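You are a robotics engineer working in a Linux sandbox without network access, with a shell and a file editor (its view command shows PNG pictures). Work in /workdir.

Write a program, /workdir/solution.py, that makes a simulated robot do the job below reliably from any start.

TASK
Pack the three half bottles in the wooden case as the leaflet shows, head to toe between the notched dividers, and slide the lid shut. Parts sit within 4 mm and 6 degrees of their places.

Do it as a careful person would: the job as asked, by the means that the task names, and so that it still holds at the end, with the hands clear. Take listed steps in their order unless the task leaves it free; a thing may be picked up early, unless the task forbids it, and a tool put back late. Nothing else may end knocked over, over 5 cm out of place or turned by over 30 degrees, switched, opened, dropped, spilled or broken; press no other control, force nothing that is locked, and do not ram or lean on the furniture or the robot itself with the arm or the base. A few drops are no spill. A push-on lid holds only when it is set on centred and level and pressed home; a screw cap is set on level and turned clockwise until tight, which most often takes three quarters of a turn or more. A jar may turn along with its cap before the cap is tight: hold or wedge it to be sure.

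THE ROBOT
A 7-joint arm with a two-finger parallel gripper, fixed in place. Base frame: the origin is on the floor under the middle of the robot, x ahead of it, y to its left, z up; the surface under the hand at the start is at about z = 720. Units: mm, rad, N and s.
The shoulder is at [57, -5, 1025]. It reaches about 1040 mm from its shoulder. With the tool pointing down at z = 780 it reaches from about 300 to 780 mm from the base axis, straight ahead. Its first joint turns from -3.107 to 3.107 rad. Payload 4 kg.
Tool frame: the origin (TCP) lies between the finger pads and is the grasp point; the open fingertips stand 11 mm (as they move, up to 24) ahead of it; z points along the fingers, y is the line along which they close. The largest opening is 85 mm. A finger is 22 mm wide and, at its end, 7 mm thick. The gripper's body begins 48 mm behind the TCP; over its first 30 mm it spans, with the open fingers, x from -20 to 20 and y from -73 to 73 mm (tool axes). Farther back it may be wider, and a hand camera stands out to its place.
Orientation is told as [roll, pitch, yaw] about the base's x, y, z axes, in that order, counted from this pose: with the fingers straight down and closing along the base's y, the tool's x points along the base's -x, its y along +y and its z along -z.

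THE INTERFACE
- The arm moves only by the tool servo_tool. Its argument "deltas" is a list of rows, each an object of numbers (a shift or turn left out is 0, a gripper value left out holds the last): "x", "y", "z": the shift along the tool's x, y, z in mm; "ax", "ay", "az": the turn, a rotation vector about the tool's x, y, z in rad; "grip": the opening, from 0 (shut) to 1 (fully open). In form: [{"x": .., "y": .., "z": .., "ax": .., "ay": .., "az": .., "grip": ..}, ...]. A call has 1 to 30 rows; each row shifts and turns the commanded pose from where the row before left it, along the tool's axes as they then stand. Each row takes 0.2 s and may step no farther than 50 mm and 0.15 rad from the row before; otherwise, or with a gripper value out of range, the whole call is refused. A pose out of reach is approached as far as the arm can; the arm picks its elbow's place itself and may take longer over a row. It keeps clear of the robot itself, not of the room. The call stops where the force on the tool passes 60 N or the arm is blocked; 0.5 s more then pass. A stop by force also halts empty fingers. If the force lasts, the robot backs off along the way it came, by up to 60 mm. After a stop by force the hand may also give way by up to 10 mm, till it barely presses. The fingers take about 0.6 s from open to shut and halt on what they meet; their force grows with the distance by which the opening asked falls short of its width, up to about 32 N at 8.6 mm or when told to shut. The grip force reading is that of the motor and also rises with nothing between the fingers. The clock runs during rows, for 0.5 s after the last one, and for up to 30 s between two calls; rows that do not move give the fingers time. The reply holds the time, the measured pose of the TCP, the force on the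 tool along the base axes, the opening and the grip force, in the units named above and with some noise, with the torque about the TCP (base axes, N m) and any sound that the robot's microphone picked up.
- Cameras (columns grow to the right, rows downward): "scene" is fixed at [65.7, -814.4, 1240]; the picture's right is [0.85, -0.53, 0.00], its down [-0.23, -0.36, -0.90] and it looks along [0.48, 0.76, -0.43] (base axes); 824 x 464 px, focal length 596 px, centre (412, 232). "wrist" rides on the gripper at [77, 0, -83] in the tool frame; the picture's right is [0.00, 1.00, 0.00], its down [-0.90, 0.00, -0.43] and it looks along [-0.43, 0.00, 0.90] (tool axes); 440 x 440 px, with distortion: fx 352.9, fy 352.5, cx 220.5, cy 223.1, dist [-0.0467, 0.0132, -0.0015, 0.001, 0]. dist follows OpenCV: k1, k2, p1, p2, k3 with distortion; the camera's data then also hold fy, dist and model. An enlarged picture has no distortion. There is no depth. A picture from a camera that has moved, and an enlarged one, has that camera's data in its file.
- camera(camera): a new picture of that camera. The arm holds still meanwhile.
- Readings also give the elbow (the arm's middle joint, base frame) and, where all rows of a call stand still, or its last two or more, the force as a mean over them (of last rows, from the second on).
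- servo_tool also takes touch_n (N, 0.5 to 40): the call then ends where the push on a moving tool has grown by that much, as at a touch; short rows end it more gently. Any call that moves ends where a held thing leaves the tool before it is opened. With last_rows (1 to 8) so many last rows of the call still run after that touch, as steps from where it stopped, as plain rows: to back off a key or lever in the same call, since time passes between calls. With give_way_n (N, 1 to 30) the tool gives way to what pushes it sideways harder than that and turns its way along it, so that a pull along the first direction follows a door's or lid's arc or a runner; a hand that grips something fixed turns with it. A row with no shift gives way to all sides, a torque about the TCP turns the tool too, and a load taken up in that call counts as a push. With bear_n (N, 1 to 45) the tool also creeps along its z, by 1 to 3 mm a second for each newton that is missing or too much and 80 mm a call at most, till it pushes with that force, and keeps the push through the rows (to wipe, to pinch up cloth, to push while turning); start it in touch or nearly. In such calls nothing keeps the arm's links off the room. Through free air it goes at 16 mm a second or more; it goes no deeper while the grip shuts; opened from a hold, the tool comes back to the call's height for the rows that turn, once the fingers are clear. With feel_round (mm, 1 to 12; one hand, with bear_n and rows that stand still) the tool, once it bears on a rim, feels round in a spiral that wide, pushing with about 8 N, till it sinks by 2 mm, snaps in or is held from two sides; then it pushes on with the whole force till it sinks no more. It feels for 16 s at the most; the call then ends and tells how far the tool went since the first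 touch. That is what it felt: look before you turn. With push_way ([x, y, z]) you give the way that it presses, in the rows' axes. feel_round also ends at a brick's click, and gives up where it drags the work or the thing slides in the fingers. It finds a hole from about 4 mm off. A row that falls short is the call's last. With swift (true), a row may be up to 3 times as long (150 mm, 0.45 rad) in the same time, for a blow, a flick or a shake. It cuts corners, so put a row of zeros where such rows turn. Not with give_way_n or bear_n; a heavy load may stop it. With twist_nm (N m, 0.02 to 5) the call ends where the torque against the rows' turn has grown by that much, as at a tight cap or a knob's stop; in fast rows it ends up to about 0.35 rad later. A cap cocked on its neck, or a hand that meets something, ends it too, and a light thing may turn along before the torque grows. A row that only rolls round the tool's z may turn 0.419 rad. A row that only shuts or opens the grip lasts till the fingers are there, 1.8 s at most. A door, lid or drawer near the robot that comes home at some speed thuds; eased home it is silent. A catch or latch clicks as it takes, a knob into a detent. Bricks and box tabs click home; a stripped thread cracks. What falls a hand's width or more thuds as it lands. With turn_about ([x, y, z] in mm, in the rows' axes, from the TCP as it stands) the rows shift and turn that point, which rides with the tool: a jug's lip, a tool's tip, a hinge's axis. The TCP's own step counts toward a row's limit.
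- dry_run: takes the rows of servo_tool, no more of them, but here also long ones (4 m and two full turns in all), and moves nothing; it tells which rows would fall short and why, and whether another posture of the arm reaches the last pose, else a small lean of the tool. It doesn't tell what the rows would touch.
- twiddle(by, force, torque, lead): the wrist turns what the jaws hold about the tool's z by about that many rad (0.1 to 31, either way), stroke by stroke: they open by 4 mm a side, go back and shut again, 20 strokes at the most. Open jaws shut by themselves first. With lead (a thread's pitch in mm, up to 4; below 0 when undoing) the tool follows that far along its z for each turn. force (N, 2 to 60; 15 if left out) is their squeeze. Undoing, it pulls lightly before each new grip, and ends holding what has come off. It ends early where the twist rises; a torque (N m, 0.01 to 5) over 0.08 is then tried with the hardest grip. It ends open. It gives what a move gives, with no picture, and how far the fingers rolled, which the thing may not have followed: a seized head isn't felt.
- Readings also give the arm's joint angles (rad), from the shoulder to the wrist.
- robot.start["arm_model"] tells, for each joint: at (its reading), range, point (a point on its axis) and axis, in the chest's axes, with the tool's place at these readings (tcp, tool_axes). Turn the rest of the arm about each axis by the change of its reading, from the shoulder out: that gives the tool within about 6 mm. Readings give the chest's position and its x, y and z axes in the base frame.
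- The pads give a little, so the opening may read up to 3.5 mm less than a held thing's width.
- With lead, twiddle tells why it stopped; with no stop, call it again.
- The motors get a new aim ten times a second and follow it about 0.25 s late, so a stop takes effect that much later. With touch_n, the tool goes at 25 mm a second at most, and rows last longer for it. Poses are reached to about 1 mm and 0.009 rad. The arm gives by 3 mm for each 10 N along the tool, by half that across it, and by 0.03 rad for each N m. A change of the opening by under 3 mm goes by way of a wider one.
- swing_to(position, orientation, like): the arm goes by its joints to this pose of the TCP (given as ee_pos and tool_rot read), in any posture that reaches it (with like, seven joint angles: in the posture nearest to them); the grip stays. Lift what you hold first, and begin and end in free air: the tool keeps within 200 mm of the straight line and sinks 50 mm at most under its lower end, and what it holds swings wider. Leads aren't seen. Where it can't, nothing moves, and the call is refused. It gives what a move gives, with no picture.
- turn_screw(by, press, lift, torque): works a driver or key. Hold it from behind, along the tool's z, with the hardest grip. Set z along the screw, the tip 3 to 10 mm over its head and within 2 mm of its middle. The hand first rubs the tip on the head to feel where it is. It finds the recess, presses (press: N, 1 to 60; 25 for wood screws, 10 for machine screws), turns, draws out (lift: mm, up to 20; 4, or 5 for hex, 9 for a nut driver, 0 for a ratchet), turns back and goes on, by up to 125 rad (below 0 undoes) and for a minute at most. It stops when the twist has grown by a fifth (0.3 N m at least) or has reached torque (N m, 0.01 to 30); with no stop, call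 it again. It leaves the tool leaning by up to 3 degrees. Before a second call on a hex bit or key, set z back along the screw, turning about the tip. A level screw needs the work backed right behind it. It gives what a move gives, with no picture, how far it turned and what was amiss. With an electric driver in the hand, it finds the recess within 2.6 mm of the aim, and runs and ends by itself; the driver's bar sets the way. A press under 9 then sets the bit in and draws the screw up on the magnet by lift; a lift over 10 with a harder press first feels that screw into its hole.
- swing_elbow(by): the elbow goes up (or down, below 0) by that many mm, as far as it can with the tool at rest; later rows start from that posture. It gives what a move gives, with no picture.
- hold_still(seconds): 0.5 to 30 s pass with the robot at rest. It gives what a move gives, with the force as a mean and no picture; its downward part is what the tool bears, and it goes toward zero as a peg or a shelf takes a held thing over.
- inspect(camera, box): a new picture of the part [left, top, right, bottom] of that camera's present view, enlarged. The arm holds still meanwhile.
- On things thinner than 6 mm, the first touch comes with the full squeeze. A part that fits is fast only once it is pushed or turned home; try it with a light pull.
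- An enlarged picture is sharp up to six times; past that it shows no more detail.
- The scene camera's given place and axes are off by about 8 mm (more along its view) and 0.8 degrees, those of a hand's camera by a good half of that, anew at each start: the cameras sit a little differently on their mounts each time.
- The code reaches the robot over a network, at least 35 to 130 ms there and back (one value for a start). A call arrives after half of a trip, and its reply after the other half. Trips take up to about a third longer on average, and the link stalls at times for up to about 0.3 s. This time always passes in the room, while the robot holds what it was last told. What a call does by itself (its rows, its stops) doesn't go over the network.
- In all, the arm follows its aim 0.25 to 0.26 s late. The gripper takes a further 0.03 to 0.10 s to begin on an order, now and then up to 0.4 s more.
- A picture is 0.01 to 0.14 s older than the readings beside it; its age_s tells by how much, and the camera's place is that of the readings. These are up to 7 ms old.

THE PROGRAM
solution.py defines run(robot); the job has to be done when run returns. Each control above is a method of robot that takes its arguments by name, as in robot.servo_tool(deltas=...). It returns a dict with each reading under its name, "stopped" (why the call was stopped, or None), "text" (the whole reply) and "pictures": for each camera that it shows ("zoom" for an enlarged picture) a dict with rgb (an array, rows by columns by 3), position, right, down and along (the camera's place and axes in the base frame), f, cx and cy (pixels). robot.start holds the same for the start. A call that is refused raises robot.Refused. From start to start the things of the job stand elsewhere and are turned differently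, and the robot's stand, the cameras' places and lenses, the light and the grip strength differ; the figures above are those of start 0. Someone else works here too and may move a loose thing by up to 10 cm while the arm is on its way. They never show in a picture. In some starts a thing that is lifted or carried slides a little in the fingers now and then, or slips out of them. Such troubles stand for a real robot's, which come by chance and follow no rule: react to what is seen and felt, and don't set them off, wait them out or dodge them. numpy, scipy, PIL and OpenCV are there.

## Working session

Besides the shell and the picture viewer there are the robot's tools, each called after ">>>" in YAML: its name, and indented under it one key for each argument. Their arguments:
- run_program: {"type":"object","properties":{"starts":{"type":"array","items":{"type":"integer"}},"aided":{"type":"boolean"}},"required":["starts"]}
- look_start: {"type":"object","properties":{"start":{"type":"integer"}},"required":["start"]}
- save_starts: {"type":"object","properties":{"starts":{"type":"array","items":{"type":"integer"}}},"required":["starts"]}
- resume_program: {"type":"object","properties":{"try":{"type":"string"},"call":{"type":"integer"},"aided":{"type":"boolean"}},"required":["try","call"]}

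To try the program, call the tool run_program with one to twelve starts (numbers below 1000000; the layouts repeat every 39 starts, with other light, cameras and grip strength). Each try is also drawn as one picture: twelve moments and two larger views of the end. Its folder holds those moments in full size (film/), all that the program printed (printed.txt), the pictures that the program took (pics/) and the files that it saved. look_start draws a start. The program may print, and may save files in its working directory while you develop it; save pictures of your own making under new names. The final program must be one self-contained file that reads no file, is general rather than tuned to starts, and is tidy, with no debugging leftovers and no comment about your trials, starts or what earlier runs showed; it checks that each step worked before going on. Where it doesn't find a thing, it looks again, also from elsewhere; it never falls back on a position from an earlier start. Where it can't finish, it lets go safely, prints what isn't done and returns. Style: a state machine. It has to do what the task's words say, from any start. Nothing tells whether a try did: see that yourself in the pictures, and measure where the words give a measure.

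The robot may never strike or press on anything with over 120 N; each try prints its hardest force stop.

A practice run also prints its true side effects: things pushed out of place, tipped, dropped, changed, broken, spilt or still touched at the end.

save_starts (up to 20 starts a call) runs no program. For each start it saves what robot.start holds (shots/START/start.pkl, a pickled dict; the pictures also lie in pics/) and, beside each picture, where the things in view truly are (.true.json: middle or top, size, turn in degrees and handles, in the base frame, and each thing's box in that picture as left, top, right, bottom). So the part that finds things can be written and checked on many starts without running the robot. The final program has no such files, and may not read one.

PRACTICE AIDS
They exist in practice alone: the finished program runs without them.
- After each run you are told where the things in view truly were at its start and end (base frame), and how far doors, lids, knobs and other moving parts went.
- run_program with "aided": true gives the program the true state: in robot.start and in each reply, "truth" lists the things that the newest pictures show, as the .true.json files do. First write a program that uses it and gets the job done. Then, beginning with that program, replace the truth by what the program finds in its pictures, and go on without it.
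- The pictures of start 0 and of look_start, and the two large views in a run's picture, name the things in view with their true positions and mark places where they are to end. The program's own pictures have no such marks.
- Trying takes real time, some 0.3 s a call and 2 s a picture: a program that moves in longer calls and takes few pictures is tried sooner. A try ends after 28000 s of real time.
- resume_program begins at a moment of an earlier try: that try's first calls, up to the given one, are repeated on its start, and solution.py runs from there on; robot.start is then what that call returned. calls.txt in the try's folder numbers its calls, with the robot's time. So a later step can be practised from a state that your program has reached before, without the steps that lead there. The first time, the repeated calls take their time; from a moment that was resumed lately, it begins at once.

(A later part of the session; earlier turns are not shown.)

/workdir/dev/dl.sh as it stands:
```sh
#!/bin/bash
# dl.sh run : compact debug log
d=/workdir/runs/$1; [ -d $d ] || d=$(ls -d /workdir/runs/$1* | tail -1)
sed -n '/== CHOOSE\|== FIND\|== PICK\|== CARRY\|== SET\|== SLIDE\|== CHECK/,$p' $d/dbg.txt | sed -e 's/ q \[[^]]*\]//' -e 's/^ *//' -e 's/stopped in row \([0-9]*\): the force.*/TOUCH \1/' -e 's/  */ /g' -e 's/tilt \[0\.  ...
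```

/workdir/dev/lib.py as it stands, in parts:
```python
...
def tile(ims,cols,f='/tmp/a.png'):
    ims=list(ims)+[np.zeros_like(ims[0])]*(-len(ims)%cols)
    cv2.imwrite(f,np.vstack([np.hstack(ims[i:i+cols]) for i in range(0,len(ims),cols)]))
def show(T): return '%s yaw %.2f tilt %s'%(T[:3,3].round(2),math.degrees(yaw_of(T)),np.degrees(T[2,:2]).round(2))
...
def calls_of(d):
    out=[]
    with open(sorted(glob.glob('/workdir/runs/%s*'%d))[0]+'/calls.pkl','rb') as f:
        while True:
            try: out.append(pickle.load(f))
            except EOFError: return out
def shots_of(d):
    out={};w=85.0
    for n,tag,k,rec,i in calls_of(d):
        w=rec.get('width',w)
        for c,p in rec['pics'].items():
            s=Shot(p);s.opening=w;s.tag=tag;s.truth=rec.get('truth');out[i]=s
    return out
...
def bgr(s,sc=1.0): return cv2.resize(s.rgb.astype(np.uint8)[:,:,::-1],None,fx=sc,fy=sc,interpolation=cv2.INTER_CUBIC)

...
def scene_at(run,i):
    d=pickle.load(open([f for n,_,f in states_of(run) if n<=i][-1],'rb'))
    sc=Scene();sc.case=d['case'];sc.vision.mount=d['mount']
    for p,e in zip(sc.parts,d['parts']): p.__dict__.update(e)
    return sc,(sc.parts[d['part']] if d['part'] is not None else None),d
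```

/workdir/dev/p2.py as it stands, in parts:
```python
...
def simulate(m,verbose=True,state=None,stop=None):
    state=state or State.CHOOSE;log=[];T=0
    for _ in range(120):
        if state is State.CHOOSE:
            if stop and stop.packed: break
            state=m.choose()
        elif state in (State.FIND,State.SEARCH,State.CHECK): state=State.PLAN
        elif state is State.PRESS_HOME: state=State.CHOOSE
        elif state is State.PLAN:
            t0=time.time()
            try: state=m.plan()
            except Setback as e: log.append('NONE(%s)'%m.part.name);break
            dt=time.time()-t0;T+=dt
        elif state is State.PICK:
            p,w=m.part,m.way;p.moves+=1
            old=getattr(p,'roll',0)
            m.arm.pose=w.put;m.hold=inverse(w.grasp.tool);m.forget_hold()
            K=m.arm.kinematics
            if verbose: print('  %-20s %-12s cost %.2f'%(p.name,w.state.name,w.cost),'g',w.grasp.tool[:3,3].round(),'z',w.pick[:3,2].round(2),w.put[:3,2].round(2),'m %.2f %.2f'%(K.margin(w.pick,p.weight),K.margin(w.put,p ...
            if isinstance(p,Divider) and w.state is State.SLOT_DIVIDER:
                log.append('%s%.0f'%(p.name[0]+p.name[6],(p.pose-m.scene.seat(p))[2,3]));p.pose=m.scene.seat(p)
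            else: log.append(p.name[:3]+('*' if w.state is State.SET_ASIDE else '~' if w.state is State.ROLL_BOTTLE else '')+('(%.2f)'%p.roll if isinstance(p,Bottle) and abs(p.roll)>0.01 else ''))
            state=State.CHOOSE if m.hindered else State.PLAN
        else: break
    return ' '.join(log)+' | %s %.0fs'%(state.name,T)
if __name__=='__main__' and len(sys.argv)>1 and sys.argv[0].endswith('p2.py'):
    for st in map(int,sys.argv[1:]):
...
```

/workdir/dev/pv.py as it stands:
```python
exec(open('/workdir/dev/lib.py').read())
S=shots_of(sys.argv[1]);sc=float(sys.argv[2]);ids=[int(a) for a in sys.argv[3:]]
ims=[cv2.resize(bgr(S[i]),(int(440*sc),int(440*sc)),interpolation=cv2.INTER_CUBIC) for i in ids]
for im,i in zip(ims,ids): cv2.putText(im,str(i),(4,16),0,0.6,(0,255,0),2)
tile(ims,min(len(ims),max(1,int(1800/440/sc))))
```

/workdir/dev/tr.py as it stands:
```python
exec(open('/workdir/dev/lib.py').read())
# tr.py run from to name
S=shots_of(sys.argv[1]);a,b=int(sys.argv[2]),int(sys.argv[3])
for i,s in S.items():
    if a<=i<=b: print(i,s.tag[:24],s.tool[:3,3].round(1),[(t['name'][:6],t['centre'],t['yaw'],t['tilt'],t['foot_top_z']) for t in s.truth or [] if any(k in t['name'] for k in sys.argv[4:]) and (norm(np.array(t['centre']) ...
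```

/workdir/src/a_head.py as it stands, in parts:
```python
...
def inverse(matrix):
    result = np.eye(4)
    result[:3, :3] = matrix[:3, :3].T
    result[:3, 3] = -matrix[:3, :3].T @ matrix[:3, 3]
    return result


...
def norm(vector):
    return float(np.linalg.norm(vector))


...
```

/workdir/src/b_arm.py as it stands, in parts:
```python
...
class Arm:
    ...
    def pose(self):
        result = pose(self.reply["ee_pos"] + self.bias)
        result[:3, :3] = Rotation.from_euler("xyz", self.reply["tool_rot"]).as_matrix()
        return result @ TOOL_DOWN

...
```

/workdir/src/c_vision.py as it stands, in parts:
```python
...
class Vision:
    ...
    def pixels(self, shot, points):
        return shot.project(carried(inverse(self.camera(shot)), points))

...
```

```bash
cd /workdir && cat > dev/nr.py <<'E'
exec(open('/workdir/dev/p2.py').read())
# nr.py run text [k]: the search pictures before the k-th setback with that text
import re
def call_before(run,text,k=0):
    L=open(sorted(glob.glob('/workdir/runs/%s*'%run))[0]+'/dbg.txt').read().split('\n');n=0;out=[]
    for l in L:
        m=re.match(r'== \S+ .*call (\d+)',l)
        if m: n=int(m.group(1))
        if l.startswith('!!') and text in l: out.append(n)
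    return out[k]
def crop(sc,s,p,half=130,z=1.6):
    u,v=sc.vision.pixels(s,p).astype(int);u=int(np.clip(u,half,440-half));v=int(np.clip(v,half,440-half))
    return cv2.resize(bgr(s)[v-half:v+half,u-half:u+half],None,fx=z,fy=z,interpolation=cv2.INTER_CUBIC)
def report(run,text,k=0,count=2):
    n=call_before(run,text,k);S=shots_of(run);sc,part,d=scene_at(run,n)
    ids=[i for i in S if i<=n][-count:]
    print(run,n,part.name,show(part.pose),'roll %.2f'%getattr(part,'roll',0),'in case',show(inverse(sc.case)@part.pose))
    print('    truth',[(t['name'][:6],t['centre'],t['yaw'],t['tilt']) for t in S[ids[-1]].truth or [] if norm(np.array(t['centre'])-part.pose[:3,3])<90])
    return [crop(sc,S[i],part.pose[:3,3],150,1.45) for i in ids]
if __name__=='__main__' and sys.argv[0].endswith('nr.py'):
    a=sys.argv[1:];ims=[]
    for run,text in zip(a[::2],a[1::2]): ims+=report(run,text)
    tile(ims,4)
E
python3 dev/nr.py 020_start26 "no room" 020_start4 "no room" 020_start2 "no room" 020_start5 "no room" 020_start5 "fingers met" 020_start6 "no room"
```

```text
020_start26 78 lower pale divider [ 382.4  -203.67  732.72] yaw 90.43 tilt [ 0.13 52.04] roll 0.00 in case [-320.    144.49   12.94] yaw 3.53 tilt [ 0.13 52.04]
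    truth [('narrow', [382.0, -204.0, 732.0], -90.0, 65), ('narrow', [450.0, -200.0, 745.0], -90.0, 180)]
020_start4 582 upper dark divider [664.32 488.23 731.62] yaw -2.91 tilt [4.81 0.45] roll 0.00 in case [-385.96   73.43   11.73] yaw 83.77 tilt [4.81 0.45]
    truth []
020_start2 518 rose bottle [764.83  44.16 751.43] yaw -97.61 tilt [6.86 0.  ] roll -3.14 in case [-0.06 78.42 31.11] yaw -1.96 tilt [6.86 0.  ]
    truth [('wooden', [686.0, 52.0, 769.0], -96.0, 0), ('rose w', [761.0, 47.0, 763.0], -6.0, 90)]
020_start5 371 white bottle [711.   301.75 763.  ] yaw 89.88 tilt [0. 0.] roll 0.22 in case [-297.46   76.78   42.72] yaw -176.28 tilt [0. 0.]
    truth [('red wi', [784.0, 300.0, 763.0], 180.0, 90), ('white ', [710.0, 300.0, 763.0], 0.0, 90)]
020_start5 231 rose bottle [689.16   7.17 763.  ] yaw -93.71 tilt [0. 0.] roll -0.24 in case [-1.83 75.21 42.72] yaw 0.10 tilt [0. 0.]
    truth [('wooden', [614.0, 9.0, 769.0], -94.0, 0), ('rose w', [689.0, 7.0, 763.0], 176.0, 90)]
020_start6 281 lower pale divider [ 560.21 -269.64  732.96] yaw 90.07 tilt [ 0.05 45.67] roll 0.00 in case [324.03  20.47  13.46] yaw -176.36 tilt [ 0.05 45.67]
    truth [('narrow', [500.0, -250.0, 745.0], -90.0, 180)]
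```

View /tmp/a.png

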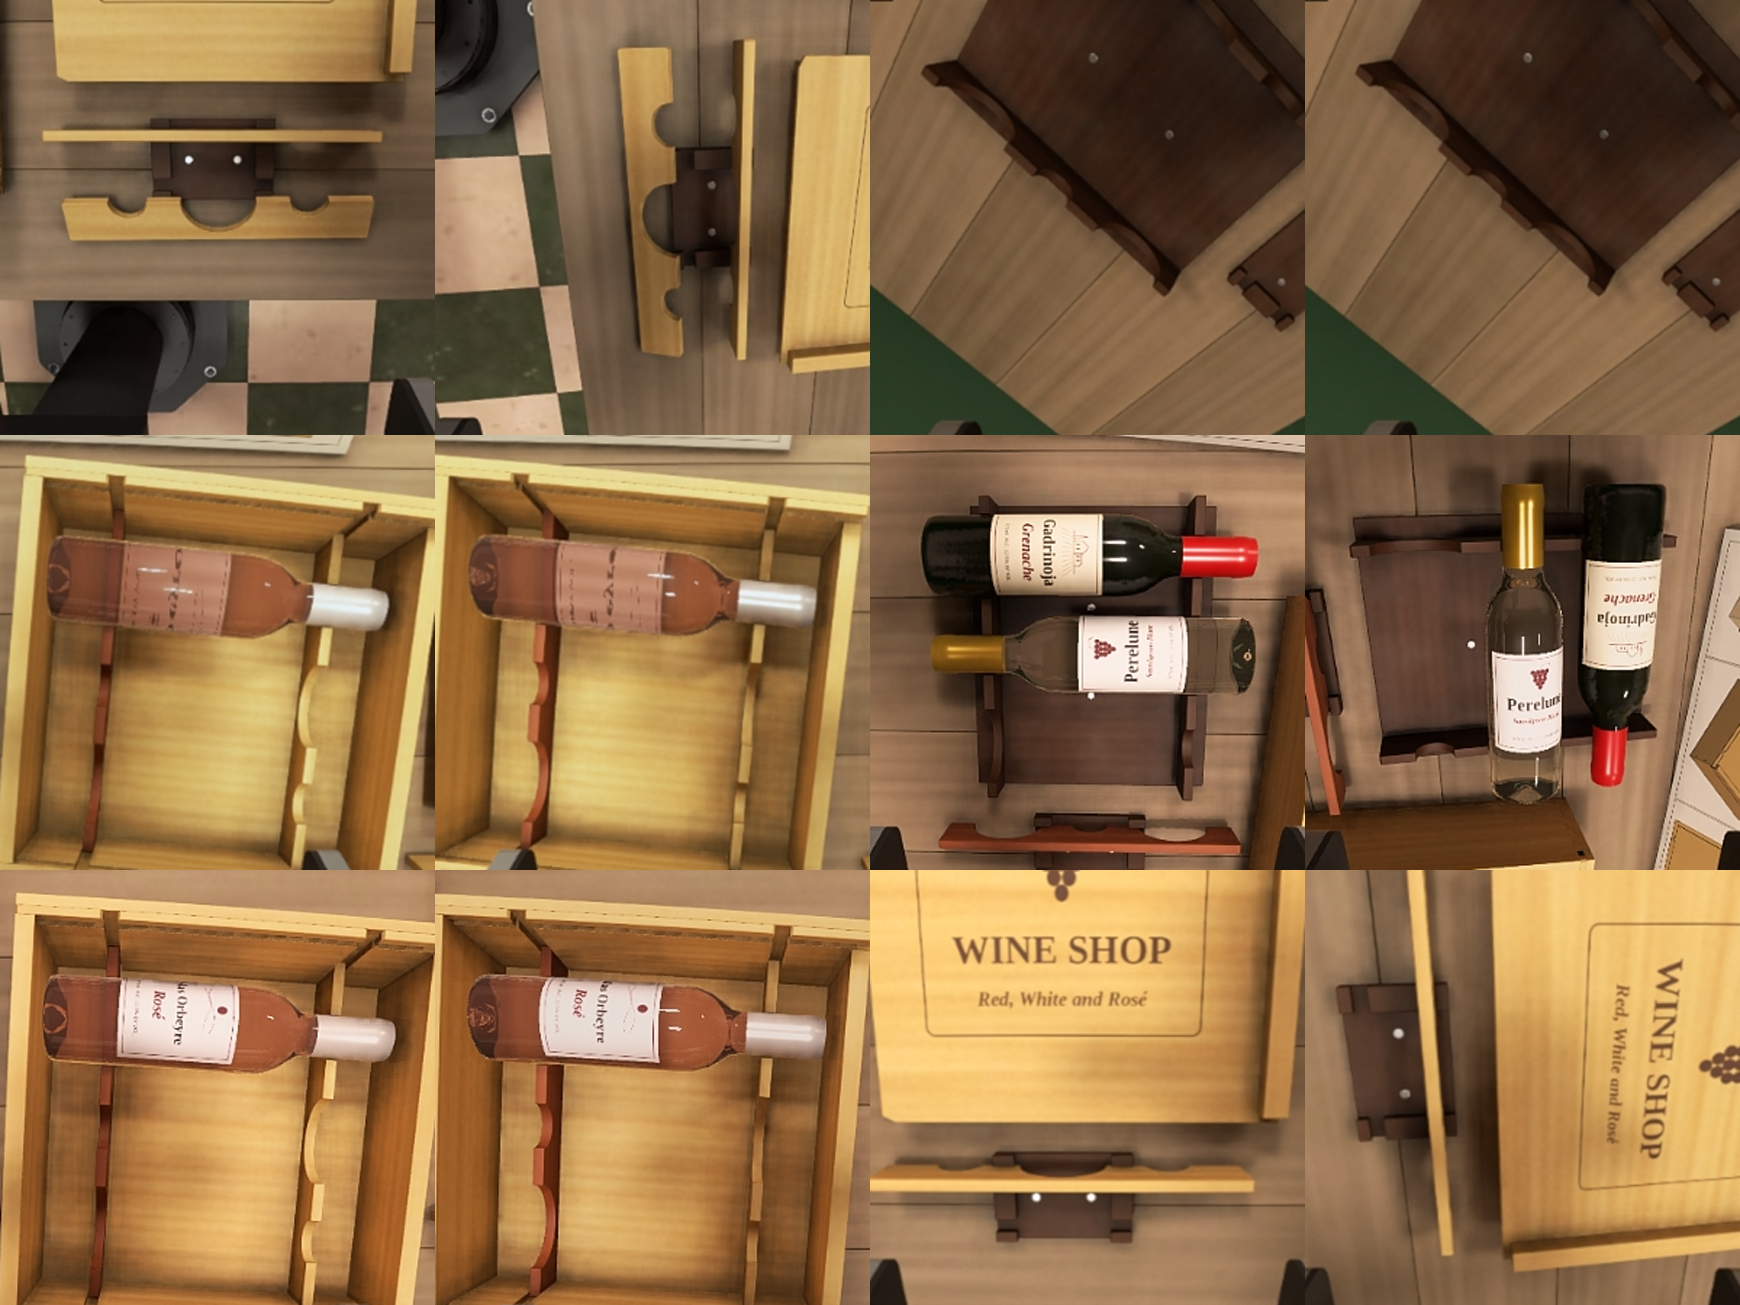

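```bash
cd /workdir && dev/dl.sh 020_start5 | awk '/== PICK rose bottle call 22[0-9]/{f=1} f{print; if(/!!/) exit}' | grep -v settle | cut -c1-160; echo; dev/dl.sh 020_start2 | grep -B9 -m1 "nothing bears" | grep -v settle| cut -c1-140;  dev/dl.sh 020_start2 | grep -B12 -m1 "sides do not bear" | grep -v settle | cut -c1-140; echo; grep -n "==\|!!\|way" runs/020_start4/dbg.txt | awk '/upper dark/{f=1} f' | head -24 | cut -c1-130
```

```text
send 500 t 1175.3 [758.2 40.2 895.5] [-0.464, 0.075, 1.447] F [-0.4, -0.2, -5.8] T [-0.21, 0.01, 0.03] w 60.4 34.9 
send 501 t 1177.3 [756.2 41.9 889.3] [-0.319, -0.005, 1.47] F [-0.2, 0.2, -8.3] T [-0.21, 0.03, 0.0] w 60.4 34.2 
== SEAT_BOTTLE rose bottle call 501 t 1177.3 real 1697 cpu 248
send 502 t 1183.4 [756.6 42.7 784. ] [-0.319, -0.005, 1.472] F [0.5, 0.3, -6.7] T [-0.23, -0.02, 0.01] w 60.4 34.4 
send 503 t 1184.2 [756.5 41.6 784. ] [-0.321, -0.005, 1.472] F [-0.2, -0.6, -5.9] T [-0.21, 0.0, 0.0] w 60.4 34.2 
send 504 t 1189.2 [756.8 42. 765.8] [-0.323, 0.002, 1.478] F [3.0, 0.9, -2.6] T [-0.45, 0.08, 0.21] w 60.0 34.0 
!! nothing bears it
send 178 t 462.8 [736.1 178.1 864.6] [0.005, 0.25, 3.044] F [0.7, 0.6, 0.5] T [-0.02, 0.06, -0.01] w 7.9 34.9 
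== CARRY lower pale divider call 179 t 462.8 real 896 cpu 152
send 180 t 464.9 [736.1 177.8 889.7] [0.005, 0.25, 3.044] F [0.3, -0.2, 0.5] T [-0.02, 0.0, -0.01] w 7.9 34.8 
send 181 t 466.1 [736.3 178.6 894.9] [0.005, 0.25, 3.046] F [-0.3, -0.3, -0.9] T [0.01, -0.02, 0.02] w 7.9 34.7 
send 182 t 469.3 [716. -30.4 894.3] [0.0, 0.248, 3.045] F [0.2, -0.7, 0.1] T [-0.01, -0.02, 0.01] w 7.9 34.9 
== SLOT_DIVIDER lower pale divider call 182 t 469.3 real 903 cpu 152
fit lower pale divider [677.1 -26.8 865.8] yaw 174.52 tilt [ 0.1 -0. ] share 0.80/46 wk 0.91 d [0. 0.1 0. ] [0. 0. 0.]
fit case [685.7 52.8 720.3] yaw -95.44 share 0.96/106 wk 0.95 d [-0.2 0.1 -0. ] [0. 0. 0.]
send 184 t 470.5 [717.6 -16.3 894. ] [0.0, 0.248, 3.045] F [-0.2, -0.1, -0.4] T [0.0, 0.01, 0.03] w 7.9 34.9 
send 185 t 475.9 [719.8 -16.5 864.9] [0.0, 0.25, 3.045] F [-1.7, 0.2, 5.9] T [-0.04, 0.1, -0.08] w 7.9 35.0 
!! the case's sides do not bear it

1366:== FIND upper dark divider call 453 t 1086.8 real 1573 cpu 245
1371:== PLAN upper dark divider call 455 t 1091.3 real 1577 cpu 245
1372:== PICK upper dark divider call 455 t 1091.3 real 1577 cpu 245
1373:    way SLOT_DIVIDER cost 0.53 [36.  -0.  29.5] z [ 0.    0.25 -0.97] [ 0.25  0.01 -0.97] to [608.7 178.6 782.9] yaw 3.29 til
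1384:== CARRY upper dark divider call 462 t 1104.1 real 1588 cpu 245
1387:!! (test drop)
1388:== RECOVER upper dark divider call 464 t 1109.0 real 1592 cpu 245
1392:== CHECK upper dark divider call 467 t 1114.0 real 1596 cpu 245
1399:== FIND upper dark divider call 471 t 1120.3 real 1602 cpu 245
1400:== SEARCH upper dark divider call 471 t 1120.3 real 1602 cpu 245
1539:== PLAN upper dark divider call 487 t 1186.1 real 1721 cpu 294
1540:== PICK upper dark divider call 487 t 1186.1 real 1728 cpu 299
1541:    way SET_ASIDE cost 0.61 [-29.5  20.    0. ] z [-0.02 -0.   -1.  ] [-0. -0. -1.] to [529.8 175.  821.3] yaw -131.69 tilt [
1553:== CARRY upper dark divider call 495 t 1209.1 real 1748 cpu 299
1557:== SET_ASIDE upper dark divider call 498 t 1219.7 real 1759 cpu 299
1571:== FIND upper dark divider call 506 t 1232.9 real 1772 cpu 299
1572:== SEARCH upper dark divider call 506 t 1232.9 real 1772 cpu 299
2763:== PLAN upper dark divider call 582 t 1566.1 real 2671 cpu 760
2764:!! there is no room to grip it
2765:== RECOVER upper dark divider call 582 t 1566.1 real 2674 cpu 763
2768:== CHECK upper dark divider call 584 t 1572.2 real 2678 cpu 763
2775:== FIND upper dark divider call 588 t 1578.1 real 2685 cpu 764
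2776:== SEARCH upper dark divider call 588 t 1578.1 real 2685 cpu 764
3029:== PLAN upper dark divider call 596 t 1583.8 real 2921 cpu 951
```

```bash
cd /workdir && dev/dl.sh 020_start5 | grep -B9 "fingers met" | grep -v "settle\|fit" | cut -c1-150 | head -24; sed -n 1541,1570p runs/020_start4/dbg.txt | sed 's/ q \[[^]]*\]//' | grep -v "settle\|picture" | cut -c1-150; python3 dev/tr.py 020_start4 487 515 wide | cut -c1-200; python3 dev/pv.py 020_start4 1 495 508 510 512
```

```text
way ROLL_BOTTLE cost 0.99 [-22.5 -3.9 7.1] z [ 0.44 -0.32 -0.84] [ 0.6 -0.33 -0.73] to [689.2 7.2 763. ] yaw -93.71 tilt [-0. 11.4]
send 232 t 528.5 [667.1 44.5 873.6] [0.52, -0.262, -1.782] F [0.4, -0.7, 0.8] T [-0.01, 0.01, 0.0] w 85.3 0.1 
send 233 t 529.7 [667.1 44.5 873.7] [0.52, -0.262, -1.782] F [-0.1, -0.1, -0.9] T [-0.01, 0.04, 0.01] w 69.3 0.1 
send 235 t 532.1 [677.3 37.5 788.4] [0.52, -0.262, -1.782] F [0.2, 0.1, 0.3] T [0.01, -0.01, 0.0] w 69.3 0.0 
send 236 t 532.9 [677. 35.7 788.7] [0.52, -0.262, -1.782] F [-0.5, 1.1, 0.5] T [-0.02, 0.02, 0.01] w 69.3 0.0 
send 237 t 535.5 [685.3 32.7 774.9] [0.52, -0.251, -1.777] F [0.1, -0.7, 0.5] T [0.0, 0.03, 0.04] w 69.3 0.0 TOUCH 11
!! the fingers met something
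--
send 246 t 562.8 [666.6 43.2 874.7] [0.52, -0.263, -1.782] F [0.7, 0.1, -0.6] T [-0.02, -0.01, -0.01] w 69.3 0.1 
send 248 t 565.2 [676.4 35.6 787.1] [0.52, -0.263, -1.782] F [-0.2, 0.9, -1.0] T [0.01, -0.02, -0.01] w 69.3 0.0 
send 249 t 566.0 [677. 34.7 788.5] [0.52, -0.262, -1.782] F [0.0, -0.3, -1.2] T [-0.02, -0.04, -0.02] w 69.3 0.0 
send 250 t 566.8 [676.7 37. 788.5] [0.52, -0.263, -1.782] F [-0.5, -1.2, 0.1] T [0.02, 0.01, -0.01] w 69.3 0.0 
send 251 t 569.4 [684.2 32.5 775.1] [0.518, -0.253, -1.777] F [1.0, 0.4, 0.1] T [-0.03, -0.05, 0.0] w 69.3 0.1 TOUCH 11
!! the fingers met something
--
== PLAN rose bottle call 258 t 581.9 real 919 cpu 123
== PICK rose bottle call 258 t 581.9 real 939 cpu 130
way ROLL_BOTTLE cost 0.99 [-22.5 -3.9 7.1] z [ 0.44 -0.32 -0.84] [ 0.59 -0.34 -0.73] to [689.2 7. 763. ] yaw -93.74 tilt [-0. 11.4]
send 259 t 595.1 [665.6 44.3 872.8] [0.517, -0.257, -1.787] F [-0.1, 0.7, 0.3] T [-0.03, 0.0, 0.01] w 85.5 0.0 
send 260 t 596.2 [666.1 45.2 873.1] [0.517, -0.257, -1.787] F [-0.1, -0.1, -0.5] T [0.01, 0.02, 0.0] w 69.4 0.1 
send 262 t 598.7 [676.4 35.7 787.9] [0.522, -0.262, -1.78] F [0.2, -0.4, -0.5] T [-0.01, 0.01, 0.02] w 69.4 0.0 
send 263 t 601.4 [684.4 30.7 775.5] [0.522, -0.257, -1.777] F [0.9, -0.1, -0.7] T [0.02, 0.02, 0.0] w 69.4 0.0 TOUCH 10
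!! the fingers met something
--
    way SET_ASIDE cost 0.61 [-29.5  20.    0. ] z [-0.02 -0.   -1.  ] [-0. -0. -1.] to [529.8 175.  821.3] yaw -131.69 tilt [ 0.  57.3]
      send 488 t 1199.7 [403.6 393.7 859.1] [0.025, 0.0, 1.635] F [0.6, 0.5, -0.1] T [0.01, 0.01, -0.03] w 84.8 0.1 
      send 489 t 1200.9 [403.6 393.8 853.9] [0.023, 0.0, 1.635] F [0.1, -0.3, -0.3] T [-0.01, -0.02, -0.02] w 84.8 0.0 
      send 490 t 1202.0 [403.6 393.8 853.9] [0.023, 0.0, 1.635] F [-0.7, -0.6, 0.1] T [-0.01, -0.01, 0.0] w 50.0 0.2 
    fit upper dark divider [401.3 421.9 724.4] yaw 93.92 tilt [ 0.1 57.3] share 0.97/99 wk 0.95 d [-0.8  0.3  0.1] [-0.5  0.1  0.1]
      send 492 t 1204.6 [404.3 392.7 765.5] [0.017, 0.005, 1.644] F [-0.1, 0.7, 0.5] T [0.01, 0.0, 0.02] w 50.0 0.0 
      send 493 t 1207.4 [403.8 394.2 744.5] [0.017, 0.005, 1.644] F [0.0, 0.1, -0.5] T [0.03, -0.02, 0.04] w 50.0 0.0 
      send 494 t 1209.1 [403.7 394.1 744.2] [0.017, 0.003, 1.644] F [0.7, -0.1, -0.6] T [0.0, 0.01, -0.03] w 37.8 27.6 
== CARRY upper dark divider call 495 t 1209.1 real 1748 cpu 299
      send 496 t 1211.5 [404.5 393.8 769.4] [0.017, 0.005, 1.644] F [-0.6, -0.3, 0.8] T [-0.02, 0.0, -0.01] w 37.8 27.9 
      send 497 t 1214.1 [402.6 394.1 872.3] [0.017, 0.005, 1.644] F [0.3, 0.3, 0.4] T [0.01, 0.06, -0.05] w 37.8 27.9 
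      send 498 t 1219.7 [548.5 194.9 871.3] [-0.003, 0.011, -2.299] F [-0.4, 0.0, -0.3] T [0.03, -0.03, -0.01] w 37.8 27.7 
== SET_ASIDE upper dark divider call 498 t 1219.7 real 1759 cpu 299
      send 499 t 1220.5 [547.9 196.4 871. ] [-0.005, 0.011, -2.299] F [0.2, 0.9, -0.6] T [0.02, 0.01, -0.02] w 37.8 27.4 
      send 500 t 1222.1 [549.5 196.6 853.2] [-0.005, 0.011, -2.299] F [-0.8, -0.2, -0.5] T [0.01, 0.02, 0.02] w 37.8 27.3 
      send 501 t 1222.9 [548.3 196.4 853. ] [-0.003, 0.002, -2.299] F [-0.2, 0.3, -0.4] T [-0.01, -0.05, -0.01] w 37.8 27.5 
      send 502 t 1226.7 [548.7 196.7 841.6] [-0.003, 0.003, -2.299] F [0.9, -0.3, 0.7] T [0.02, 0.03, -0.01] w 37.8 27.9 stopped in row 16: the force 
    at [-0.2 -0.1  0.4] [-0.2 -0.   0.1]
      send 503 t 1227.9 [548.7 196.7 841.6] [-0.003, 0.003, -2.299] F [0.4, -0.6, 0.1] T [0.0, -0.01, 0.01] w 42.6 0.0 
      send 504 t 1229.5 [548.5 196.9 866.7] [-0.003, 0.003, -2.299] F [1.2, -0.1, 0.8] T [-0.01, 0.0, 0.0] w 42.6 0.1 
      send 505 t 1231.5 [549.  195.3 936.2] [-0.003, 0.003, -2.299] F [0.0, -0.4, 0.5] T [-0.03, -0.01, 0.0] w 42.6 0.1 
      send 506 t 1232.9 [548.9 195.2 936. ] [-0.003, 0.003, -2.299] F [-0.5, -0.2, 0.1] T [0.03, 0.0, -0.01] w 85.1 0.0 
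487 SEARCH upper dark divide [363.1 454.7 973.3] []
491 PICK upper dark divider [403.6 394.2 854.2] [('wide n', [400.0, 422.0, 724.0], -86.0, 90, [720.0, 728.0])]
495 PICK upper dark divider [403.6 394.6 744.6] [('wide n', [401.0, 422.0, 724.0], -86.0, 90, [720.0, 728.0])]
508 SEARCH upper dark divide [ 487.3  134.8 1058.4] []
510 SEARCH upper dark divide [ 380.9  175.9 1022.2] []
512 SEARCH upper dark divide [ 514.7  175.6 1064.1] []
514 SEARCH upper dark divide [ 487.5  218.2 1057.2] []
```

View /tmp/a.png

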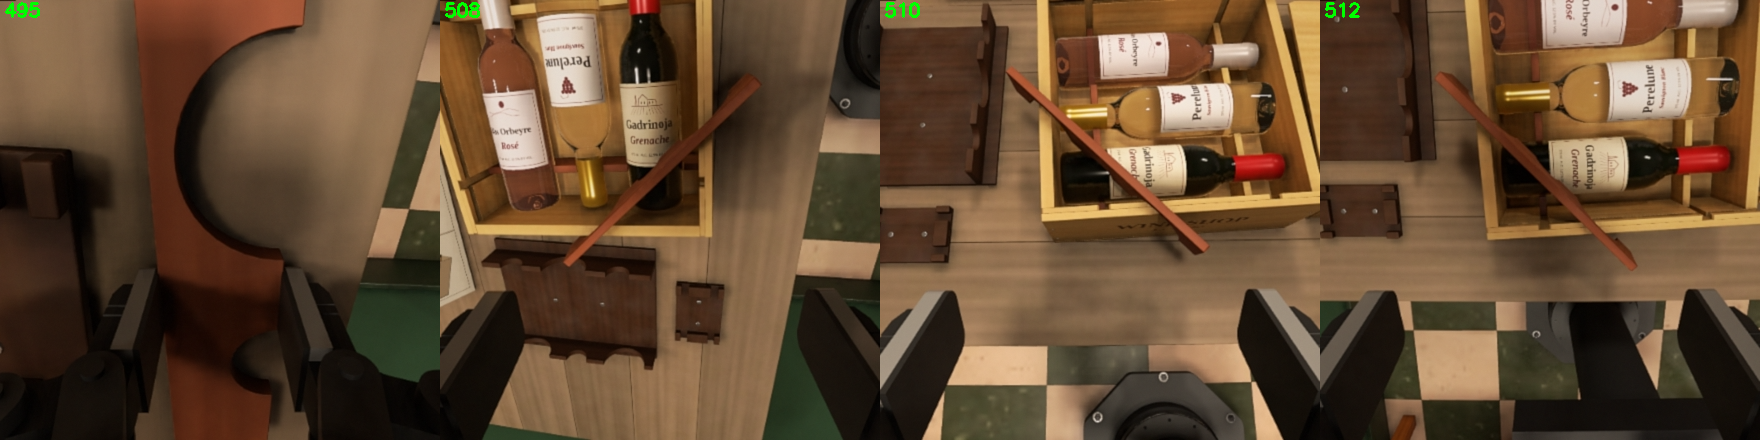

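```bash
cd /workdir && wc -l src/*.py dev/*.py && cat src/a_head.py src/b_arm.py
```

```text
    98 src/a_head.py
   223 src/b_arm.py
   453 src/c_vision.py
   185 src/d_parts.py
   170 src/e_scene.py
   160 src/f_plan.py
   502 src/g_machine.py
    59 dev/ba.py
    64 dev/base.py
    25 dev/drop.py
    39 dev/e1.py
    24 dev/e2.py
    27 dev/e3.py
    15 dev/e4.py
     4 dev/e5.py
     4 dev/ed.py
    21 dev/geo.py
    64 dev/lib.py
    54 dev/log.py
     9 dev/mont.py
    23 dev/nr.py
    30 dev/p1.py
    43 dev/p2.py
     5 dev/pv.py
    16 dev/slides.py
    15 dev/slips.py
    18 dev/t1.py
    12 dev/t2.py
     8 dev/t3.py
    14 dev/t4.py
    14 dev/t5.py
    10 dev/t6.py
    11 dev/t7.py
    18 dev/t8.py
     5 dev/tr.py
     4 dev/v1.py
  2446 total
"""Pack three half bottles between notched dividers in a wooden case and slide its lid shut.

Units are mm, rad, N and s. A pose is a 4 x 4 matrix in the robot's base frame.
"""
import contextlib
import enum
import functools
import itertools
import math

import cv2
import numpy as np
from scipy import fft, ndimage
from scipy.spatial.transform import Rotation

TABLE_Z = 720.0

# The case: origin on the table under its middle, +x toward the mouth where the lid goes in.
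CASE_HALF_X, CASE_HALF_Y, WALL = 137.0, 135.0, 12.0
CASE_FLOOR, CASE_RIM = 6.0, 97.4
GROOVE_LOW, GROOVE_HIGH = 83.4, 90.6
SLOT_X, SLOT_BACK = 80.0, 128.0

# A divider: origin in its middle, x along it, z up.
DIVIDER_HALF_LENGTH, DIVIDER_HALF_THICK, DIVIDER_HALF_HEIGHT = 127.0, 4.0, 19.0
NOTCH_PITCH, BODY_NOTCH, NECK_NOTCH = 74.0, 30.5, 15.5

# A bottle: origin on its axis at half its length, +x toward the neck.
BOTTLE_HALF_LENGTH, BOTTLE_RADIUS, NECK_RADIUS = 120.0, 30.0, 15.0

# The lid: origin in the middle of its underside, +x toward the batten.
LID_HALF_X, LID_HALF_Y, LID_THICK = 130.5, 127.0, 6.0
BATTEN_WIDTH, BATTEN_HALF_LENGTH, BATTEN_TOP = 16.0, 122.0, 22.0

X, Y, Z = np.eye(3)


# ---------------------------------------------------------------- poses

def pose(position=(0.0, 0.0, 0.0), turn=(0.0, 0.0, 0.0)):
    """The pose at a position, turned by a rotation vector."""
    matrix = np.eye(4)
    matrix[:3, :3] = cv2.Rodrigues(np.array(turn, float))[0]
    matrix[:3, 3] = position
    return matrix


def turned(axis, angle):
    return pose(turn=axis * angle)


def inverse(matrix):
    result = np.eye(4)
    result[:3, :3] = matrix[:3, :3].T
    result[:3, 3] = -matrix[:3, :3].T @ matrix[:3, 3]
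    return result


def carried(matrix, points):
    """Points given in a pose's own frame, in the frame that the pose is given in."""
    return np.asarray(points, float) @ matrix[:3, :3].T + matrix[:3, 3]


def shifted(matrix, offset):
    """The pose moved along the base's axes."""
    return pose(offset) @ matrix


def turn_of(matrix):
    return Rotation.from_matrix(matrix[:3, :3]).as_rotvec()


def yaw_of(matrix):
    return math.atan2(matrix[1, 0], matrix[0, 0])


def wrapped(angle):
    return (angle + math.pi) % (2 * math.pi) - math.pi


def norm(vector):
    return float(np.linalg.norm(vector))


def apart(first, second):
    """The distance and the angle between two poses."""
    step = inverse(first) @ second
    return norm(step[:3, 3]), norm(turn_of(step))


def between(first, second, share):
    result = first @ pose(turn=share * turn_of(inverse(first) @ second))
    result[:3, 3] = first[:3, 3] + share * (second[:3, 3] - first[:3, 3])
    return result


TOOL_DOWN = turned(Y, math.pi)
CAMERA_ON_TOOL = pose((77.0, 0.0, -83.3), -0.4448 * Y) @ turned(Z, math.pi / 2)


# ---------------------------------------------------------------- the arm

class Setback(Exception):
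    """A step did not work out."""


def tool_pose(position, heading, lean=(0.0, 0.0, 0.0)):
    """The tool pointing down, turned by a heading, then leaned by a rotation vector in the base's axes."""
    return pose(position, lean) @ turned(Z, heading) @ TOOL_DOWN


def heading_of(tool):
    _, _, z, w = Rotation.from_matrix((tool @ inverse(TOOL_DOWN))[:3, :3]).as_quat()
    return wrapped(2 * math.atan2(z, w))


def backed(tool, distance):
    """The tool drawn back along its own axis."""
    return tool @ pose((0, 0, -distance))


def tip_reach(opening):
    """How far the fingertips stand ahead of the TCP."""
    return math.sqrt(57.15 ** 2 - (opening / 2 - 5.0) ** 2) - 32.9


@functools.lru_cache
def hand_points(opening):
    """Points on the outside of the hand, in the tool's frame."""
    half, tip = opening / 2, tip_reach(opening)
    outline = [(0, 0), (7, 0), (14, 6.5), (14, 14), (14, 22), (14, 30), (14, 38), (20, 41), (26, 43.5), (30, 46.5),
               (33, 50)]
    outline = [(half + out, tip - back) for out, back in outline]
    outline += list(np.linspace(outline[-1], (72 - (85 - opening) / 10, -68), 9))
    points = [(x, s * y, z) for y, z in outline for s in (-1, 1) for x in (-11, 0, 11)]
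    points += [(x, y, -80) for x in (-55, -30, 30, 65, 100) for y in (-30, 0, 30)]
    points += [(x, y, z) for x, y in ((-48, 0), (48, 0), (0, -48), (0, 48)) for z in (-130, -180, -240, -310)]
    return np.array(points)


def whole_steps(values, least):
    """Values rounded to whole numbers; those under the least count as none."""
    return np.where(np.abs(values) < least, 0.0, np.round(values))


class Kinematics:
    """What the arm can reach with its elbow up, from the model that the robot gives at the start."""

    MOST_TORQUE = 36.5

    def __init__(self, start):
        model = start["arm_model"]
        points = np.array(model["point"])
        self.shoulder = np.array(start["chest position"]) + points[1] @ np.array(start["chest axes"])
        self.upper_arm, self.forearm = norm(points[3] - points[1]), norm(points[5] - points[3])
        self.hand = norm(points[5] - model["tcp"])
        self.limits = np.array(model["range"])[:, 1]

    def reach(self, tool):
        """From the shoulder to the wrist."""
        return tool[:3, 3] - self.hand * tool[:3, 2] - self.shoulder

    def azimuth(self, tool):
        x, y, _ = self.reach(tool)
        return math.atan2(y, x)

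    def angles(self, tool):
        """The bend of the elbow, the bend of the wrist and the roll of the last joint."""
        reach, upper, fore = self.reach(tool), self.upper_arm, self.forearm
        span = norm(reach)
        ahead = reach / span
        up = (Z - ahead[2] * ahead) / math.hypot(ahead[0], ahead[1])
        elbow = math.acos(min(1, max(-1, (span ** 2 - upper ** 2 - fore ** 2) / (2 * upper * fore))))
        droop = math.atan2(upper * math.sin(elbow), fore + upper * math.cos(elbow))
        x, y, z = (ahead * math.cos(droop) - up * math.sin(droop)) @ tool[:3, :3]
        return elbow, math.atan2(math.hypot(x, y), z), math.atan2(y, x)

    def drawn_in(self, tool):
        """The pose, moved toward the robot until the arm is not stretched and its wrist is not overbent."""
        outward = self.reach(tool) * (1, 1, 0)
        for distance in range(0, 200, 2):
            nearer = shifted(tool, -distance * outward / norm(outward))
            elbow, wrist, _ = self.angles(nearer)
            if elbow > 0.22 and wrist < self.limits[5] - 0.09:
                break
        return nearer

    def shoulder_torque(self, tool, elbow, load):
        """In N m, from the weights (N) that act at the elbow, at the wrist and at the TCP."""
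        reach = self.reach(tool)
        outward = norm(reach[:2])
        rise = math.atan2(reach[2], outward) + math.atan2(self.forearm * math.sin(elbow),
                                                          self.upper_arm + self.forearm * math.cos(elbow))
        levers = (self.upper_arm * math.cos(rise), outward, outward + self.hand * (tool[:2, 2] @ reach[:2]) / outward)
        return np.dot((19.4, 22.2, 11.5 + load), levers) / 1000

    def margin(self, tool, load=0.0):
        """How far, in rad, the arm keeps from its limits, from its stretched postures and from overload."""
        elbow, wrist, roll = self.angles(tool)
        return min(elbow - 0.25, self.limits[3] - 0.05 - elbow, wrist - 0.2, self.limits[5] - 0.1 - wrist,
                   self.limits[6] - 0.4 - abs(roll), (self.MOST_TORQUE - self.shoulder_torque(tool, elbow, load)) / 6)


class Arm:
    """Moves the tool by poses in the base frame and keeps the latest readings."""

    TURN_STEP = math.radians(0.5)

    def __init__(self, robot):
        self.robot = robot
        self.reply = robot.start
        self.kinematics = Kinematics(robot.start)
        self.held_width = 0.0
        self.bias = Shot(robot.start["pictures"]["wrist"]).tool[:3, 3] - robot.start["ee_pos"]

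    @property
    def pose(self):
        result = pose(self.reply["ee_pos"] + self.bias)
        result[:3, :3] = Rotation.from_euler("xyz", self.reply["tool_rot"]).as_matrix()
        return result @ TOOL_DOWN

    @property
    def opening(self):
        return self.reply["width"]

    def path(self, start, goal, step, turn):
        """Poses from start to goal, spinning the way round that the last joint allows."""
        arm = self.kinematics
        spin = wrapped(heading_of(goal) - heading_of(start))
        if apart(start, goal)[0] > 150 or abs(spin) > 0.3:
            wanted = arm.angles(goal)[2] - self.reply["joint angles"][6] + arm.azimuth(goal) - arm.azimuth(start)
            spin += 2 * math.pi * round((wanted - spin) / (2 * math.pi))
        unspun = goal.copy()
        unspun[:3, :3] = (turned(Z, -spin) @ goal)[:3, :3]
        distance, tilt = apart(start, unspun)
        count = max(1, math.ceil(max(distance / step, (abs(spin) + tilt) / turn)))
        speeds = np.r_[0.4, np.ones(count), 0.6, 0.25] if count > 1 and step > 10 else np.ones(count)
        poses = []
        for share in np.cumsum(speeds) / speeds.sum():
            poses.append(between(start, unspun, share))
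            poses[-1][:3, :3] = (turned(Z, share * spin) @ poses[-1])[:3, :3]
        return [*map(arm.drawn_in, poses[:-1]), poses[-1]]

    @staticmethod
    def rows(start, poses):
        """The rows that lead through the poses; a step that is too long for one row is split."""
        stops = [start]
        for goal in poses:
            distance, angle = apart(stops[-1], goal)
            count = max(1, math.ceil(max(distance / 49, angle / 0.147)))
            stops += [between(stops[-1], goal, (k + 1) / count) for k in range(count)]
        steps = [inverse(before) @ after for before, after in zip(stops, stops[1:])]
        return [dict(zip(("x", "y", "z", "ax", "ay", "az"), map(float, (*step[:3, 3], *turn_of(step))))) for step in steps]

    def send(self, rows, **options):
        """Run rows; tells why they were stopped, or None."""
        for first in range(0, len(rows), 30):
            try:
                self.reply = self.robot.servo_tool(deltas=rows[first:first + 30], **options)
            except self.robot.Refused as refusal:
                raise Setback(f"the move was refused: {refusal}") from refusal
            _st(self, '      send')  #DBG
            if self.opening < self.held_width - 5:
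                self.held_width = 0.0
                raise Setback("it left the fingers")
            if self.reply["stopped"]:
                return self.reply["stopped"]
        return None

    def move(self, *goals, step=45.0, turn=0.14, exact=True):
        """Go through free air by way of the goals, and come to rest."""
        start = self.pose
        poses = [start]
        for goal in goals:
            poses += self.path(poses[-1], goal, step, turn)
        stopped = self.send(self.rows(start, poses[1:]) + [{}, {}])
        distance, angle = apart(self.pose, goals[-1])
        if stopped or exact and (distance > 8 or angle > 0.06):
            raise Setback(f"the arm fell short: {stopped or 'out of reach'}")

    def feel(self, goal, force, step=2.0, give_way=25.0):
        """Go slowly and straight toward the goal's place; tells whether something was touched on the way."""
        start = self.pose
        way = shifted(start, goal[:3, 3] - start[:3, 3])
        rows = self.rows(start, self.path(start, way, step, 1.0))
        return bool(self.send(rows, touch_n=force, give_way_n=give_way))

    def settle(self, goal, point=(0.0, 0.0, 0.0), slack=0.6):
        """Bring a point that rides with the tool to where the goal has it, as near as the arm's steps allow."""
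        for attempt in range(6):
            start = self.pose
            turn = whole_steps(turn_of(goal @ inverse(start)) / self.TURN_STEP, slack + 0.15 * attempt)
            aim = pose(turn=self.TURN_STEP * turn) @ start
            aim[:3, 3] = start[:3, 3]
            shift = whole_steps(carried(goal, point) - carried(aim, point), slack + 0.12 * attempt)
            _p('      settle', attempt, (carried(goal, point) - carried(start, point)).round(1), (1000 * turn_of(goal @ inverse(start))).round(0))  #DBG
            if not (turn.any() or shift.any()):
                return
            self.send(self.rows(start, self.path(start, shifted(aim, shift), 10, 0.05)), give_way_n=25)

    def load(self):
        """The mean force and torque on the tool at rest."""
        self.send([{}] * 4)
        return np.array(self.reply["wrist_force"]), np.array(self.reply["torque"])

    def grip(self, opening):
        self.held_width = 0.0
        self.send([{"grip": float(np.clip(opening / 85.0, 0, 1))}, {}])

    def clasp(self, width):
        """Shut the fingers on something of a width."""
        self.grip(0)
        if abs(self.opening + 1.5 - width) > 3.5:
            raise Setback("the fingers missed it")
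        self.held_width = self.opening

    def shot(self):
        """A picture of the wrist camera."""
        shot = Shot(self.robot.camera(camera="wrist")["pictures"]["wrist"])
        shot.opening = self.opening
        return shot
```

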